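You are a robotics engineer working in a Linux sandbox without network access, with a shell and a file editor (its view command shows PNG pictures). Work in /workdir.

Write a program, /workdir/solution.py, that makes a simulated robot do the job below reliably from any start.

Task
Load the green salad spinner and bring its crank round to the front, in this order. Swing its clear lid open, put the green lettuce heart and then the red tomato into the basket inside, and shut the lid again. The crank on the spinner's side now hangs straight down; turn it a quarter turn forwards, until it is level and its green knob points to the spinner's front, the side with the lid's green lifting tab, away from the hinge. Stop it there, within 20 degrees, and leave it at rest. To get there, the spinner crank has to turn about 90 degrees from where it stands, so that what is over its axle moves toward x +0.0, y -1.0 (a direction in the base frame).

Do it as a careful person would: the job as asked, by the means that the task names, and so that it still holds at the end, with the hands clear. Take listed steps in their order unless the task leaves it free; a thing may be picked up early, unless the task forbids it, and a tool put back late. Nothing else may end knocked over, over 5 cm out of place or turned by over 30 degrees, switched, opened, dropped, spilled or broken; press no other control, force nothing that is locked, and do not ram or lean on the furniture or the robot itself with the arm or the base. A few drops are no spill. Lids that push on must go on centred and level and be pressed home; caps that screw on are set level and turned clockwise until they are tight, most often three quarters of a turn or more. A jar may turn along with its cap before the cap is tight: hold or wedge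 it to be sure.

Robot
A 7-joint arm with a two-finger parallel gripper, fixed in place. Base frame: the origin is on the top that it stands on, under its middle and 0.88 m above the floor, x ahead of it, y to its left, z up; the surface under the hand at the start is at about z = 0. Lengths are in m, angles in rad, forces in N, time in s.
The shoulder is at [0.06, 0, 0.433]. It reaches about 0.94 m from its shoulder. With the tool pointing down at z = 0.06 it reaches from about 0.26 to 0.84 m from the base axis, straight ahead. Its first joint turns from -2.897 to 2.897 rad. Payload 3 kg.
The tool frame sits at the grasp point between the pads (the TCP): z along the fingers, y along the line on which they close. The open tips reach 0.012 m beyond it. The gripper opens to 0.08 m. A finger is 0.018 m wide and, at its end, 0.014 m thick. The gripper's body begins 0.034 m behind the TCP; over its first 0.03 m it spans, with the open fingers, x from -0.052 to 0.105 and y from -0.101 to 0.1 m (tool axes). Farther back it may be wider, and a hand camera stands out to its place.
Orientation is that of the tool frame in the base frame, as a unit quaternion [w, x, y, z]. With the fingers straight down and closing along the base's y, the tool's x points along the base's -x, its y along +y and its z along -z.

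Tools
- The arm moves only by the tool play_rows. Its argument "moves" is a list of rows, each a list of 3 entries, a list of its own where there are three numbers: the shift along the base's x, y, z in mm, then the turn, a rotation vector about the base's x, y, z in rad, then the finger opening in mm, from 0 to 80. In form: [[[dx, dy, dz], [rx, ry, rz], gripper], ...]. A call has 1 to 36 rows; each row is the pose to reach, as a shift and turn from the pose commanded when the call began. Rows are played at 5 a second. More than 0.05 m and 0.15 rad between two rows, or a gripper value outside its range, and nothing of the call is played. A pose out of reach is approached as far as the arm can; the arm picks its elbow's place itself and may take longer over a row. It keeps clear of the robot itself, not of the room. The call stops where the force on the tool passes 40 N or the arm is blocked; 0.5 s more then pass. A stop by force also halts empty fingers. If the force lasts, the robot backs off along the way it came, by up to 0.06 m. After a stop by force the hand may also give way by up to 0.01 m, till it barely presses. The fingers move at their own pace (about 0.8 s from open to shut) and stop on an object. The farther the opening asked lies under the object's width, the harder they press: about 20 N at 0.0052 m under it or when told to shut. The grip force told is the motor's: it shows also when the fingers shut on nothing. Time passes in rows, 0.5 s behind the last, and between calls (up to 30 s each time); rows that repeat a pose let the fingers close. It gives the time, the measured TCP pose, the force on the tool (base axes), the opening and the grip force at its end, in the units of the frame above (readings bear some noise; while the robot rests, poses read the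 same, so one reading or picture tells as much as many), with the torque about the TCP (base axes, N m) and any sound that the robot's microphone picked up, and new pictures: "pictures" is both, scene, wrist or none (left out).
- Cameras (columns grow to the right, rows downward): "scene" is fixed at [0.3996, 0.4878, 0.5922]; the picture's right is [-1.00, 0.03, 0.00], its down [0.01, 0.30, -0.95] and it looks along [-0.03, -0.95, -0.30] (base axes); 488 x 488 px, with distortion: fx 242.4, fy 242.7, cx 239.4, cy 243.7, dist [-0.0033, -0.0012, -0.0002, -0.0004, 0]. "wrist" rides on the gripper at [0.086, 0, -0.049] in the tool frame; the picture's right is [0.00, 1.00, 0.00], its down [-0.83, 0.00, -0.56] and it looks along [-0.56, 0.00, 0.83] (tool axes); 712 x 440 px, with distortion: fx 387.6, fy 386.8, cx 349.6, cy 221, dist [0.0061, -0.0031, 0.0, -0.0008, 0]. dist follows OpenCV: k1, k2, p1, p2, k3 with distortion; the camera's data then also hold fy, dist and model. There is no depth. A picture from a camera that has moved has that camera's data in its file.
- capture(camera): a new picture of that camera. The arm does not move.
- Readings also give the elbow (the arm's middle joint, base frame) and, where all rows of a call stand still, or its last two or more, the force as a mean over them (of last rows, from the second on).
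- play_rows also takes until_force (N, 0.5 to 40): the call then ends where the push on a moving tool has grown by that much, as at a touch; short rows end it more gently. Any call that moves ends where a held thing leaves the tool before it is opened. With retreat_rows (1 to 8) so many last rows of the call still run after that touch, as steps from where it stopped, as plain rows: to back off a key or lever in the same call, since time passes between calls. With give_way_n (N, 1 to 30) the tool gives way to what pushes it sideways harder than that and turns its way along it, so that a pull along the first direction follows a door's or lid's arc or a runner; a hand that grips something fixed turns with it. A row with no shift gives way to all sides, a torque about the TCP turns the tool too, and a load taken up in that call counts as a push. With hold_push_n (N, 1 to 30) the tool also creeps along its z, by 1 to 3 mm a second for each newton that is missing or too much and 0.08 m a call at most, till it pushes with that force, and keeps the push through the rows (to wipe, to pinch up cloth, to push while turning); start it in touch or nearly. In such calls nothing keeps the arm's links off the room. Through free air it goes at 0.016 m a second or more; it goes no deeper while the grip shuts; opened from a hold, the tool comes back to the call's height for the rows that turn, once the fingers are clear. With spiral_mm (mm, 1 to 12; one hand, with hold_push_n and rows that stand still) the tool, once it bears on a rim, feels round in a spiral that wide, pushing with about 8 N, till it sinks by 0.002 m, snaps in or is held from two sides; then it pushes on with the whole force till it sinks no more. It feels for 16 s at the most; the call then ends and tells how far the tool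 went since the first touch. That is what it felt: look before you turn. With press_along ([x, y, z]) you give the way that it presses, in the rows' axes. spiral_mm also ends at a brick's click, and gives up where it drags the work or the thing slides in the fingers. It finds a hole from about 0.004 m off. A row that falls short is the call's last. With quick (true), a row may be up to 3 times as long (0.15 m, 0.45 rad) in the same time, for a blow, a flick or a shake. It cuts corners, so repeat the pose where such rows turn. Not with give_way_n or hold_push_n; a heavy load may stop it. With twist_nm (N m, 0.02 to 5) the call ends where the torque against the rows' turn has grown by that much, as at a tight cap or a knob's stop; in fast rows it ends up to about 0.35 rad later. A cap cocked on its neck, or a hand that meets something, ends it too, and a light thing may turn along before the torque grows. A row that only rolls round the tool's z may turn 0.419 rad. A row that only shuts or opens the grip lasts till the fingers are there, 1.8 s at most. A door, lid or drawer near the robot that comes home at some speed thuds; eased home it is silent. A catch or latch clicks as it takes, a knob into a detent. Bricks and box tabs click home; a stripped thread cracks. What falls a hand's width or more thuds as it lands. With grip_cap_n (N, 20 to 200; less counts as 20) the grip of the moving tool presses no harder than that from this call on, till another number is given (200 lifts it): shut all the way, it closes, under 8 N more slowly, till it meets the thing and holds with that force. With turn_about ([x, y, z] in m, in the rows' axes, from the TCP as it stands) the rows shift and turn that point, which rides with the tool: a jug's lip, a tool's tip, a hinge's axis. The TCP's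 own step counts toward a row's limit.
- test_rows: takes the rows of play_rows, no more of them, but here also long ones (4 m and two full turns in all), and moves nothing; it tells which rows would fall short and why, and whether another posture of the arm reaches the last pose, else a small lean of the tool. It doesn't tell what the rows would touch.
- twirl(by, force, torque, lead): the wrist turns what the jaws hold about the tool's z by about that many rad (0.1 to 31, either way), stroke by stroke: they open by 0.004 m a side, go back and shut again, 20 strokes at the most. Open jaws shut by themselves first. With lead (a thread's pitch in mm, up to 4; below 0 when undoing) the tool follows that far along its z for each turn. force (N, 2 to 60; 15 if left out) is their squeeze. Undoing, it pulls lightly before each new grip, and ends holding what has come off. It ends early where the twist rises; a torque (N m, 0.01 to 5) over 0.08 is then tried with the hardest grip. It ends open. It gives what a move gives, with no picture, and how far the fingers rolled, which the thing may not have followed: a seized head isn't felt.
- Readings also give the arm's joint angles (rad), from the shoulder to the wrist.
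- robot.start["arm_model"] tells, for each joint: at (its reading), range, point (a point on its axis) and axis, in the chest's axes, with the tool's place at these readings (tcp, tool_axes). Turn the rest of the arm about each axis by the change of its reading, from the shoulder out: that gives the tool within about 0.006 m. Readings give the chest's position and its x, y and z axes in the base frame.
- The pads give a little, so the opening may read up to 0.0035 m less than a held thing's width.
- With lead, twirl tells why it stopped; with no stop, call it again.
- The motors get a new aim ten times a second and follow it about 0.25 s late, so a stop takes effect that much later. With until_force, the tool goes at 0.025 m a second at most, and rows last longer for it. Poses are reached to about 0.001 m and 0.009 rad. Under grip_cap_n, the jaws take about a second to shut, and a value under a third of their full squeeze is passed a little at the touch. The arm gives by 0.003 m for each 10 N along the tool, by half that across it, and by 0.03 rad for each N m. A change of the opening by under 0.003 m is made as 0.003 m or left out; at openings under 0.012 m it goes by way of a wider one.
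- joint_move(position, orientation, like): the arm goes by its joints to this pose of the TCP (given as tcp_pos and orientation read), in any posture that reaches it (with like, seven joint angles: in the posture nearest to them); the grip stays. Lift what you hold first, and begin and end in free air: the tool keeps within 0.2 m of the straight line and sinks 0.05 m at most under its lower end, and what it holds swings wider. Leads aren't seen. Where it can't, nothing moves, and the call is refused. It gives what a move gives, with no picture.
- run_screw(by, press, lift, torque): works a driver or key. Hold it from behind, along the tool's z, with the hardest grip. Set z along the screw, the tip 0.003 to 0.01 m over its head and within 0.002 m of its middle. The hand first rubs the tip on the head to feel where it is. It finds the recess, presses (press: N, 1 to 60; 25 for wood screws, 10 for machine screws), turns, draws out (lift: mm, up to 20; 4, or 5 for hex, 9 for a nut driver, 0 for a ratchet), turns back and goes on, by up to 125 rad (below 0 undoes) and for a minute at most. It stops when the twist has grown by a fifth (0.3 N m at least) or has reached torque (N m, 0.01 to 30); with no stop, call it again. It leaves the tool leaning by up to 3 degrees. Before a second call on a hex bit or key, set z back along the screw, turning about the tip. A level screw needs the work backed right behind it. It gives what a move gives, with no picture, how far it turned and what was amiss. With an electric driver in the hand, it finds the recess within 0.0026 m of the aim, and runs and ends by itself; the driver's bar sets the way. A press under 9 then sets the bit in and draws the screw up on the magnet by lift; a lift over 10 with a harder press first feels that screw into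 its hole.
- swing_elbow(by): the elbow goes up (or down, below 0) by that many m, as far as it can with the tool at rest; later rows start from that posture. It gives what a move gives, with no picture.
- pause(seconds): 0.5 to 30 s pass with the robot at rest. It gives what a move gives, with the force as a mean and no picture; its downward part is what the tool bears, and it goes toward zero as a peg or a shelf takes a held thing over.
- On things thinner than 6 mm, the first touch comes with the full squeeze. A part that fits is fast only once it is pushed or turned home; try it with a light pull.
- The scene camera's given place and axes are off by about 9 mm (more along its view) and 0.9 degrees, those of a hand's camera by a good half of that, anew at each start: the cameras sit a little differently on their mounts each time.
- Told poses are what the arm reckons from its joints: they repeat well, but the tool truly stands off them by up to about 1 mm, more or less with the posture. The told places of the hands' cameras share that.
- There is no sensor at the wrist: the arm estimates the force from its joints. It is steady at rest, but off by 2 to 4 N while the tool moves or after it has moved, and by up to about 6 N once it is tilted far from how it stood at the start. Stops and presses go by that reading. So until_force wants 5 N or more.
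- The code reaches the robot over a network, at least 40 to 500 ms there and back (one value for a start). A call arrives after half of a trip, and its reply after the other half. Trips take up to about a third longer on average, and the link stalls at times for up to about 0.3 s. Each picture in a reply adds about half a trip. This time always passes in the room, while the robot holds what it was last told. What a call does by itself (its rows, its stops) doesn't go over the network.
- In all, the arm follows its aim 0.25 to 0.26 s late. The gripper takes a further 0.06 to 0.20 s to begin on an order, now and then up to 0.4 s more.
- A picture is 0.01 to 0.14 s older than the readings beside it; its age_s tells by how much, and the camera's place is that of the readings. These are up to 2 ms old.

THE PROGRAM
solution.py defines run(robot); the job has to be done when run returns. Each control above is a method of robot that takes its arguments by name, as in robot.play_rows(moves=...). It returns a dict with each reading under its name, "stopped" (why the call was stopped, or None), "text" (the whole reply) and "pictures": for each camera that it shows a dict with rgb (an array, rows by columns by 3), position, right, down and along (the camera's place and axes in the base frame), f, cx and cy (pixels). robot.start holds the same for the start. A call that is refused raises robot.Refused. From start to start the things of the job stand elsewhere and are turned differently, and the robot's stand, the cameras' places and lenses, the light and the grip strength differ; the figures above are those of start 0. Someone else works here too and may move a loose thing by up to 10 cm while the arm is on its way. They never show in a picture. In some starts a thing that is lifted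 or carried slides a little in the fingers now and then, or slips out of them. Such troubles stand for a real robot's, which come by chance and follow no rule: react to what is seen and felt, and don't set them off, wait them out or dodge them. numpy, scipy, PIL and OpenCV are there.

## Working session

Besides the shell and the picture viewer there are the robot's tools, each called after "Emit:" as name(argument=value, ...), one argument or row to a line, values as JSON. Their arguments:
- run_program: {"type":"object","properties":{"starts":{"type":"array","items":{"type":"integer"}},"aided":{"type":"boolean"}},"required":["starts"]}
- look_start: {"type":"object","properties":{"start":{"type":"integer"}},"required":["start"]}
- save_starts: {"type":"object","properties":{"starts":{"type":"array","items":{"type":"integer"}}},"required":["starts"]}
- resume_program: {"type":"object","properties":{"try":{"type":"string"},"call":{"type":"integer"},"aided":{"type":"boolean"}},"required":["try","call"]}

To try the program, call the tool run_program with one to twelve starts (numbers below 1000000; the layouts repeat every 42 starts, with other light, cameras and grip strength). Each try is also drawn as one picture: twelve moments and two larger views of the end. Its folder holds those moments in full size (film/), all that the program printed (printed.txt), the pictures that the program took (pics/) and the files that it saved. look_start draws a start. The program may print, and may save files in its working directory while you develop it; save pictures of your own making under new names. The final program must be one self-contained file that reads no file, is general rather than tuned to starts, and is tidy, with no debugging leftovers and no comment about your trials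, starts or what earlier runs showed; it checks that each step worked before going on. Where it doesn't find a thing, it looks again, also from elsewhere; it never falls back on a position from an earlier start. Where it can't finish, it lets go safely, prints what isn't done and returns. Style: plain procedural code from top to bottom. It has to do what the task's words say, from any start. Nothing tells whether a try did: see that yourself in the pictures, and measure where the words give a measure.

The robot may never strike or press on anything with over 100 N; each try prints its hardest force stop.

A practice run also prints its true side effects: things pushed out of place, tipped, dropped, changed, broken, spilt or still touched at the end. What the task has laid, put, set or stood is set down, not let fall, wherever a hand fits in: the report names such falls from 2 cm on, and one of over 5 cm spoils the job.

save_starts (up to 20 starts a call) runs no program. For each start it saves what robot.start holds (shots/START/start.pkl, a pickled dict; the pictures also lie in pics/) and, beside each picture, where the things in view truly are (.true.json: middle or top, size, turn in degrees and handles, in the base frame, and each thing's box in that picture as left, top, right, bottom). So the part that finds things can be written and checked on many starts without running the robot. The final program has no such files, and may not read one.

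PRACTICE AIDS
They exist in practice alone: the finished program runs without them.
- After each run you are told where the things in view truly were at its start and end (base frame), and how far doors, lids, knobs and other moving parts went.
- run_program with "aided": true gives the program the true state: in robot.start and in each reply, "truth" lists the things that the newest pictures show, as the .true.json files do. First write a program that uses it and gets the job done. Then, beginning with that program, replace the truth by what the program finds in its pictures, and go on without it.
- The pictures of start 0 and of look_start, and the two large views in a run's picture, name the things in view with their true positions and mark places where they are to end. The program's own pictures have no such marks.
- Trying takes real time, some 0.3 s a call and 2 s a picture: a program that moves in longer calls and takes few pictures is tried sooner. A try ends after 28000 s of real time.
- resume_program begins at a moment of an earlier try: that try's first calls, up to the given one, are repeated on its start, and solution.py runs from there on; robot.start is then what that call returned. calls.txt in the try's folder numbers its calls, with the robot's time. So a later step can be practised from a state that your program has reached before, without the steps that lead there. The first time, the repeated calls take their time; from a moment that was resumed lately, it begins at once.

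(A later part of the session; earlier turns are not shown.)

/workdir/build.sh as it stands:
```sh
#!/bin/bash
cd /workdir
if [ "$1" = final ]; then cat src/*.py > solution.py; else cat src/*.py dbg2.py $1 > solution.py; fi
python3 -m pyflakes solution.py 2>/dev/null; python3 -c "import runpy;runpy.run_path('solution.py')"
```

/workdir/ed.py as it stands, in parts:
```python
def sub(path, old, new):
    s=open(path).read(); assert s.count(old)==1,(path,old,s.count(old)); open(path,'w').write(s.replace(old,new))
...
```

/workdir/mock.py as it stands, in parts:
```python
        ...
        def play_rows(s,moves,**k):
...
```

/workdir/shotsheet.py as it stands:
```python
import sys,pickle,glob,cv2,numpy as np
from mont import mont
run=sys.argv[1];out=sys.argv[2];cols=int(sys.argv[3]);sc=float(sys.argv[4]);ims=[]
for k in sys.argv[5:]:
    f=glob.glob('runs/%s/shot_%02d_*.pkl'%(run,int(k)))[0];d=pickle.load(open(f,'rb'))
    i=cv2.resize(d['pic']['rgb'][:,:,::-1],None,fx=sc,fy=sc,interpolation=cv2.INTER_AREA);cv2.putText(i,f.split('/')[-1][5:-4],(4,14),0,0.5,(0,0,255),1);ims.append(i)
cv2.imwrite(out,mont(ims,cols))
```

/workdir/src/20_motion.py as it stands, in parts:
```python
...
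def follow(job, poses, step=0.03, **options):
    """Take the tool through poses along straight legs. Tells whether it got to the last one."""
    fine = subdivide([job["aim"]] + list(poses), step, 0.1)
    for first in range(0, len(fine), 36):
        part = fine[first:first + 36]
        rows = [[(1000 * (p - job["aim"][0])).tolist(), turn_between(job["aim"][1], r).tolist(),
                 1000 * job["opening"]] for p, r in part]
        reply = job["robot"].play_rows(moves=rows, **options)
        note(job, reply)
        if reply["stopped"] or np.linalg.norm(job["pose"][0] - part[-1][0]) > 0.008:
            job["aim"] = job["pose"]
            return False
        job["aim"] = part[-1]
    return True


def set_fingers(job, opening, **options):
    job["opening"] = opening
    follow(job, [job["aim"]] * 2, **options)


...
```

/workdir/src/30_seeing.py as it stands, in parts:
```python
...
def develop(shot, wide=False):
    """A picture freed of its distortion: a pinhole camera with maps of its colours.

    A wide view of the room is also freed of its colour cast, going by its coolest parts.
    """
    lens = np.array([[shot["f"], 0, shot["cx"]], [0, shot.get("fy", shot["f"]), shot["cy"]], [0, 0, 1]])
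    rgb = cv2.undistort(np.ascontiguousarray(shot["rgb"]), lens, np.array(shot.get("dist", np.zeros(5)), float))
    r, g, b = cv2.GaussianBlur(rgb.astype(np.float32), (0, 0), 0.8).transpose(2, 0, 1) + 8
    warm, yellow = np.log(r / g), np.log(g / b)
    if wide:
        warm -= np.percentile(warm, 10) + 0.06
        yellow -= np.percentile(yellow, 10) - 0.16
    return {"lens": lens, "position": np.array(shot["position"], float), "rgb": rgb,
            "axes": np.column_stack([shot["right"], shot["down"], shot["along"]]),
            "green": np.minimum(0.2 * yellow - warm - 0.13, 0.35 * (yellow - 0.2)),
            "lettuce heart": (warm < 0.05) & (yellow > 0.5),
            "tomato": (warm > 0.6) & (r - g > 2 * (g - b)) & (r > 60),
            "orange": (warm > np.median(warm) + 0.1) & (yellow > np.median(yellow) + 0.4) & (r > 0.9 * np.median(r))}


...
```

```bash
cd /workdir; ./build.sh final; cat dbg2.py; cat inj.py; cat odd.sh; cat ed.py
```

```text
# ---- development only
import time as _time, pickle as _pickle, builtins as _b, traceback as _tb
_T = {}
_N = [0, 0]
def _log(*a):
    open('log.txt', 'a').write(' '.join(map(str, a)) + '\n')
def _keep(r):
    t = r.get('truth')
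    if t:
        for x in (t['things'] if isinstance(t, dict) else t):
            if x['name'] in ('spinner lid', 'spinner crank', 'lettuce heart', 'tomato'):
                _T[x['name']] = x
def _wrap(robot):
    _keep(robot.start)
    class W:
        start = robot.start; Refused = robot.Refused
        def __getattr__(s, n):
            f = getattr(robot, n)
            def g(**k):
                _N[0] += 1
                try: r = f(**k)
                except robot.Refused as e:
                    _log('#%d' % _N[0], n, 'REFUSED', e); raise
                _keep(r)
                if n == 'capture':
                    _N[1] += 1
                    _pickle.dump({'pic': r['pictures'][k['camera']], 'truth': dict(_T), 'tag': k['camera']}, open('shot_%02d_%s.pkl' % (_N[1], k['camera']), 'wb'))
                    _log('#%d' % _N[0], 'capture', k['camera'], 'shot', _N[1])
                else:
                    x = 'dlike %.2f' % np.abs(np.array(k['like']) - r['joint angles']).max() if 'like' in k else 'rows %d' % len(k.get('moves', []))
                    odd = {a: b for a, b in r.items() if a not in ('stopped', 'text', 'time', 'tcp_pos', 'orientation', 'wrist_force', 'moment', 'finger_gap', 'finger_force', 'joint angles', 'elbow', "joints allow a turn about the tool's z of", 'chest position', 'chest axes', 'truth', 'pictures')}
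                    _log('#%d' % _N[0], n[:5], 't', r['time'], 'p', r['tcp_pos'], 'q', np.round(r['joint angles'], 2).tolist(), 'F', r['wrist_force'], 'gap', r['finger_gap'], r['finger_force'], x, ('STOP ' + r['stopped'][:80]) if r['stopped'] else '', {a: str(b)[:80] for a, b in odd.items() if not a.startswith('stopped') and a != 'mean force'} or '')
                return r
            return g
    return W()
def _err(job):
    if 'place' not in job: return ''
    s = 'est %s lid %.1f crank %.1f' % (np.round(job['place'], 4).tolist(), np.degrees(job['lid']), np.degrees(job['crank']))
    if 'spinner lid' not in _T: return s
    L = _T['spinner lid']; a = np.array(L['axis']); yaw = np.arctan2(a[1], a[0]); o = np.array(L['pivot']) + turn(UP, yaw) @ [0, 0.125, 0]
    e = job['place'] - [o[0], o[1], yaw]
    return s + ' ERR %.1f %.1f yaw %.1f lid %.1f crank %.1f' % (1000 * e[0], 1000 * e[1], np.degrees((e[2] + np.pi) % (2 * np.pi) - np.pi), np.degrees(job['lid']) - L['now'], np.degrees(job['crank']) + 90 - _T.get('spinner crank', {'now': 90})['now'])
def _short(r):
    if isinstance(r, dict): return 'dict'
    if isinstance(r, np.ndarray): return str(np.round(r, 3).tolist()) if r.size < 16 else 'arr'
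    if isinstance(r, (tuple, list)): return '(' + ','.join(_short(x) for x in r[:4]) + ')'
    if isinstance(r, float): return '%.3f' % r
    return str(r)[:40]
def _trace(name, show):
    f = globals()[name]
    def g(*a, **k):
        t = _time.process_time(); r = f(*a, **k)
        _log('>>', name, show(r, *a, **k), 'cpu %.1f' % (_time.process_time() - t))
        return r
    globals()[name] = g
def _item(r, job, item, *a):
    t = _T.get(item['name'], {})
    return '%s %s est %s hd %.0f true %s yaw %s tilt %s' % (_short(r), item['name'], _short(item.get('middle')), np.degrees(item.get('heading', 0)), t.get('centre'), t.get('yaw'), t.get('tilt'))
for _n in ('measure', 'survey', 'spot_spinner', 'measure_shut_spinner', 'find_spinner', 'open_lid', 'shut_lid', 'turn_crank', 'load_lettuce', 'load_tomato', 'put_in', 'work_handle', 'measure_crank'):
    if _n in globals(): _trace(_n, lambda r, job, *a, **k: _short(r) + ' ' + _err(job))
for _n in ('find_item', 'pick', 'in_basket', 'put_back', 'look_for'):
    if _n in globals(): _trace(_n, _item)
_trace('fit_spinner', lambda r, *a: str(r[1].tolist()) + ' ' + str(np.round(r[0][5:] * 1000, 1).tolist()))
_trace('search_spinner', lambda r, p, pl, lid, c: '%s %.0f' % (_short(r), np.degrees(lid))) if False else None
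_trace('best_option', lambda r, job, o, *a: 'none of %d' % len(o) if r[0] is None else 'cost %.2f q %s' % (r[0][0], _short(r[1])))
_trace('plan_route', lambda r, *a: 'NO ROUTE' if r is None else len(r))
_run = run
def run(robot):
    try:
        _run(_wrap(robot))
    except Exception:
        _log(_tb.format_exc()); raise
    _b.print('calls', _N, 'cpu %.0f' % _time.process_time())

# ---- development only: let go of each item once while it is carried
_D = {'n': 0, 'item': None}
_load, _put_in = load, put_in
def load(job, item):
    _D['n'] = 0; _D['item'] = item['name']
    return _load(job, item)
def put_in(job):
    if _D['n'] == 0:
        _D['n'] = 1
        rng = np.random.default_rng(int(job['robot'].start['pictures']['scene']['rgb'].sum()) + len(_D['item']))
        p, r = job['aim']; goal = from_spinner(job['place'], (0, 0, 0.26)); d = np.linalg.norm((goal - p)[:2])
        s = rng.uniform(0.1, max(0.2, 1 - 0.14 / d))
        follow(job, [(p + s * (goal - p), r)])
        o = job['opening']; set_fingers(job, 0.08); set_fingers(job, o)
        _log('INJECT drop', _D['item'], 'at', np.round(job['aim'][0], 3).tolist(), 's %.2f' % s)
        return
    return _put_in(job)
def shut_lid(job):
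    return False
#!/bin/bash
for f in runs/$1_start*/log.txt; do echo "== $f"; grep -E "STOP|REFUSED|NO ROUTE|none of|False|>> [a-z_]* None|Trace|INJECT" $f | grep -v "put_in None\|rows 10 STOP\|rows 23 STOP stopped in row 2" | sed -E 's/ q \[[^]]*\]//; s/\{.*//; s/ true None.*//' | cut -c1-170; grep -B4 ">> pick" $f | grep -oE "gap [0-9.]+ [0-9.]+" | sed 's/gap 0.0//' | tr '\n' ';'; echo; done
def sub(path, old, new):
    s=open(path).read(); assert s.count(old)==1,(path,old,s.count(old)); open(path,'w').write(s.replace(old,new))
def between(path, a, b, new):
    s=open(path).read(); i=s.index(a); j=s.index(b,i) if b else len(s); open(path,'w').write(s[:i]+new+s[j:])
M,V,S,T='src/10_model.py','src/20_motion.py','src/30_seeing.py','src/40_steps.py'
```

```bash
cd /workdir; cp -r src src_ctx6; grep -n '"rgb"' src/*.py vis.py shotsheet.py t2[0-9].py | cut -c1-150; python3 - <<'E'
from ed import *
sub(V,'''def set_fingers(job, opening, **options):
    job["opening"] = opening
    follow(job, [job["aim"]] * 2, **options)''','''def set_fingers(job, opening):
    job["opening"] = opening
    follow(job, [job["aim"]] * 2)''')
sub(V,'''        reply = job["robot"].play_rows(moves=rows, **options)
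''','''        try:
            reply = job["robot"].play_rows(moves=rows, **options)
        except job["robot"].Refused:
            return False
''')
sub(S,''', "rgb": rgb,
''',''',
''')
E
./build.sh; sed -n '/#13[5-9] /,/#160 /p' runs/030_start35/log.txt | sed -E 's/ q \[[^]]*\]//; s/\{.*//' | cut -c1-200 | head -60
```

```text
src/30_seeing.py:11:    rgb = cv2.undistort(np.ascontiguousarray(shot["rgb"]), lens, np.array(shot.get("dist", np.zeros(5)), float))
src/30_seeing.py:17:    return {"lens": lens, "position": np.array(shot["position"], float), "rgb": rgb,
#135 capture wrist shot 36
>> look_for ([0.378, -0.327, 0.016],-0.829,dict) lettuce heart est [0.379, -0.327, 0.016] hd -47 true [0.377, -0.326, 0.013] yaw -32.0 tilt 139 cpu 0.0
#136 play_ t 238.6 p [0.3579, -0.2683, 0.0824] F [0.7, -1.7, 1.9] gap 0.0667 0.0 rows 8  
#137 capture wrist shot 37
>> look_for ([0.378, -0.327, 0.016],-0.834,dict) lettuce heart est [0.379, -0.327, 0.016] hd -47 true [0.377, -0.326, 0.013] yaw -32.0 tilt 139 cpu 0.0
#138 play_ t 240.2 p [0.3646, -0.2893, 0.0551] F [1.4, -1.2, 1.9] gap 0.0667 0.1 rows 3  
#139 capture wrist shot 38
>> look_for ([0.378, -0.328, 0.016],-0.796,dict) lettuce heart est [0.379, -0.327, 0.016] hd -47 true [0.377, -0.326, 0.013] yaw -32.0 tilt 139 cpu 0.0
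#140 play_ t 244.7 p [0.3754, -0.3198, 0.0171] F [-0.4, -2.1, 1.6] gap 0.0667 0.1 rows 18  
#141 play_ t 246.0 p [0.3751, -0.3202, 0.018] F [-0.1, -2.5, 3.4] gap 0.0433 5.4 rows 2  
#142 play_ t 247.8 p [0.3751, -0.3202, 0.018] F [-0.2, -2.3, 4.4] gap 0.041 11.9 rows 2  
#143 play_ t 248.8 p [0.3701, -0.3053, 0.0354] F [1.4, -1.4, -1.2] gap 0.0371 0.1 rows 8 STOP stopped in row 3: the held thing left the tool; the commanded pose is now the me 
#144 play_ t 251.7 p [0.3573, -0.2683, 0.2196] F [1.0, -2.4, -1.1] gap 0.0371 0.1 rows 11  
>> pick False lettuce heart est [0.379, -0.327, 0.016] hd -47 true [0.378, -0.328, 0.013] yaw -44.0 tilt 136 cpu 4.0
#145 play_ t 253.2 p [0.3575, -0.2683, 0.2201] F [0.1, -1.8, -1.9] gap 0.08 0.1 rows 2  
#146 capture scene shot 39
>> best_option cost 0.18 cpu 0.0
>> plan_route 1 cpu 0.0
#147 joint t 254.9 p [0.3554, -0.2888, 0.2667] F [-0.9, -0.8, -0.5] gap 0.08 0.0 dlike 0.03  
#148 capture wrist shot 40
>> look_for ([0.38, -0.329, 0.016],-1.051,dict) lettuce heart est [0.379, -0.327, 0.016] hd -47 true [0.378, -0.328, 0.013] yaw -44.0 tilt 136 cpu 0.0
>> find_item True lettuce heart est [0.38, -0.329, 0.016] hd -60 true [0.378, -0.328, 0.013] yaw -44.0 tilt 136 cpu 0.1
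>> best_option cost 2.91 cpu 4.1
>> plan_route 1 cpu 0.0
#149 joint t 261.3 p [0.3726, -0.2608, 0.2001] F [0.5, -2.6, -0.4] gap 0.08 0.0 dlike 0.01  
#150 play_ t 262.6 p [0.3725, -0.2608, 0.2] F [0.4, -2.7, -0.5] gap 0.0671 0.1 rows 2  
#151 capture wrist shot 41
>> look_for ([0.379, -0.328, 0.016],-1.065,dict) lettuce heart est [0.38, -0.329, 0.016] hd -60 true [0.378, -0.328, 0.013] yaw -44.0 tilt 136 cpu 0.0
#152 play_ t 265.4 p [0.3728, -0.2609, 0.0761] F [-0.2, -0.3, 0.9] gap 0.0671 0.1 rows 9  
#153 capture wrist shot 42
>> look_for ([0.378, -0.328, 0.016],-1.086,dict) lettuce heart est [0.38, -0.329, 0.016] hd -60 true [0.378, -0.328, 0.013] yaw -44.0 tilt 136 cpu 0.0
#154 play_ t 266.9 p [0.3741, -0.2855, 0.0519] F [-0.2, -1.4, 0.2] gap 0.0671 0.1 rows 3  
#155 capture wrist shot 43
>> look_for ([0.378, -0.329, 0.016],-1.056,dict) lettuce heart est [0.38, -0.329, 0.016] hd -60 true [0.378, -0.328, 0.013] yaw -44.0 tilt 136 cpu 0.0
#156 play_ t 271.5 p [0.3772, -0.3208, 0.0169] F [0.1, 0.2, 0.6] gap 0.0671 0.0 rows 18  
#157 play_ t 274.2 p [0.3777, -0.3207, 0.0177] F [-0.5, -2.0, -1.7] gap 0.0413 0.1 rows 2 STOP stopped in row 2: the held thing left the tool; the commanded pose is now the me 
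#158 play_ t 275.5 p [0.3777, -0.3207, 0.0178] F [-0.6, -2.3, -1.2] gap 0.0394 5.5 rows 2  
#159 play_ t 277.8 p [0.3711, -0.2594, 0.0762] F [-1.1, -1.6, -1.5] gap 0.0394 6.2 rows 8  
#160 play_ t 280.2 p [0.3719, -0.2598, 0.2206] F [1.5, -2.1, -1.5] gap 0.0394 5.9 rows 9  
```

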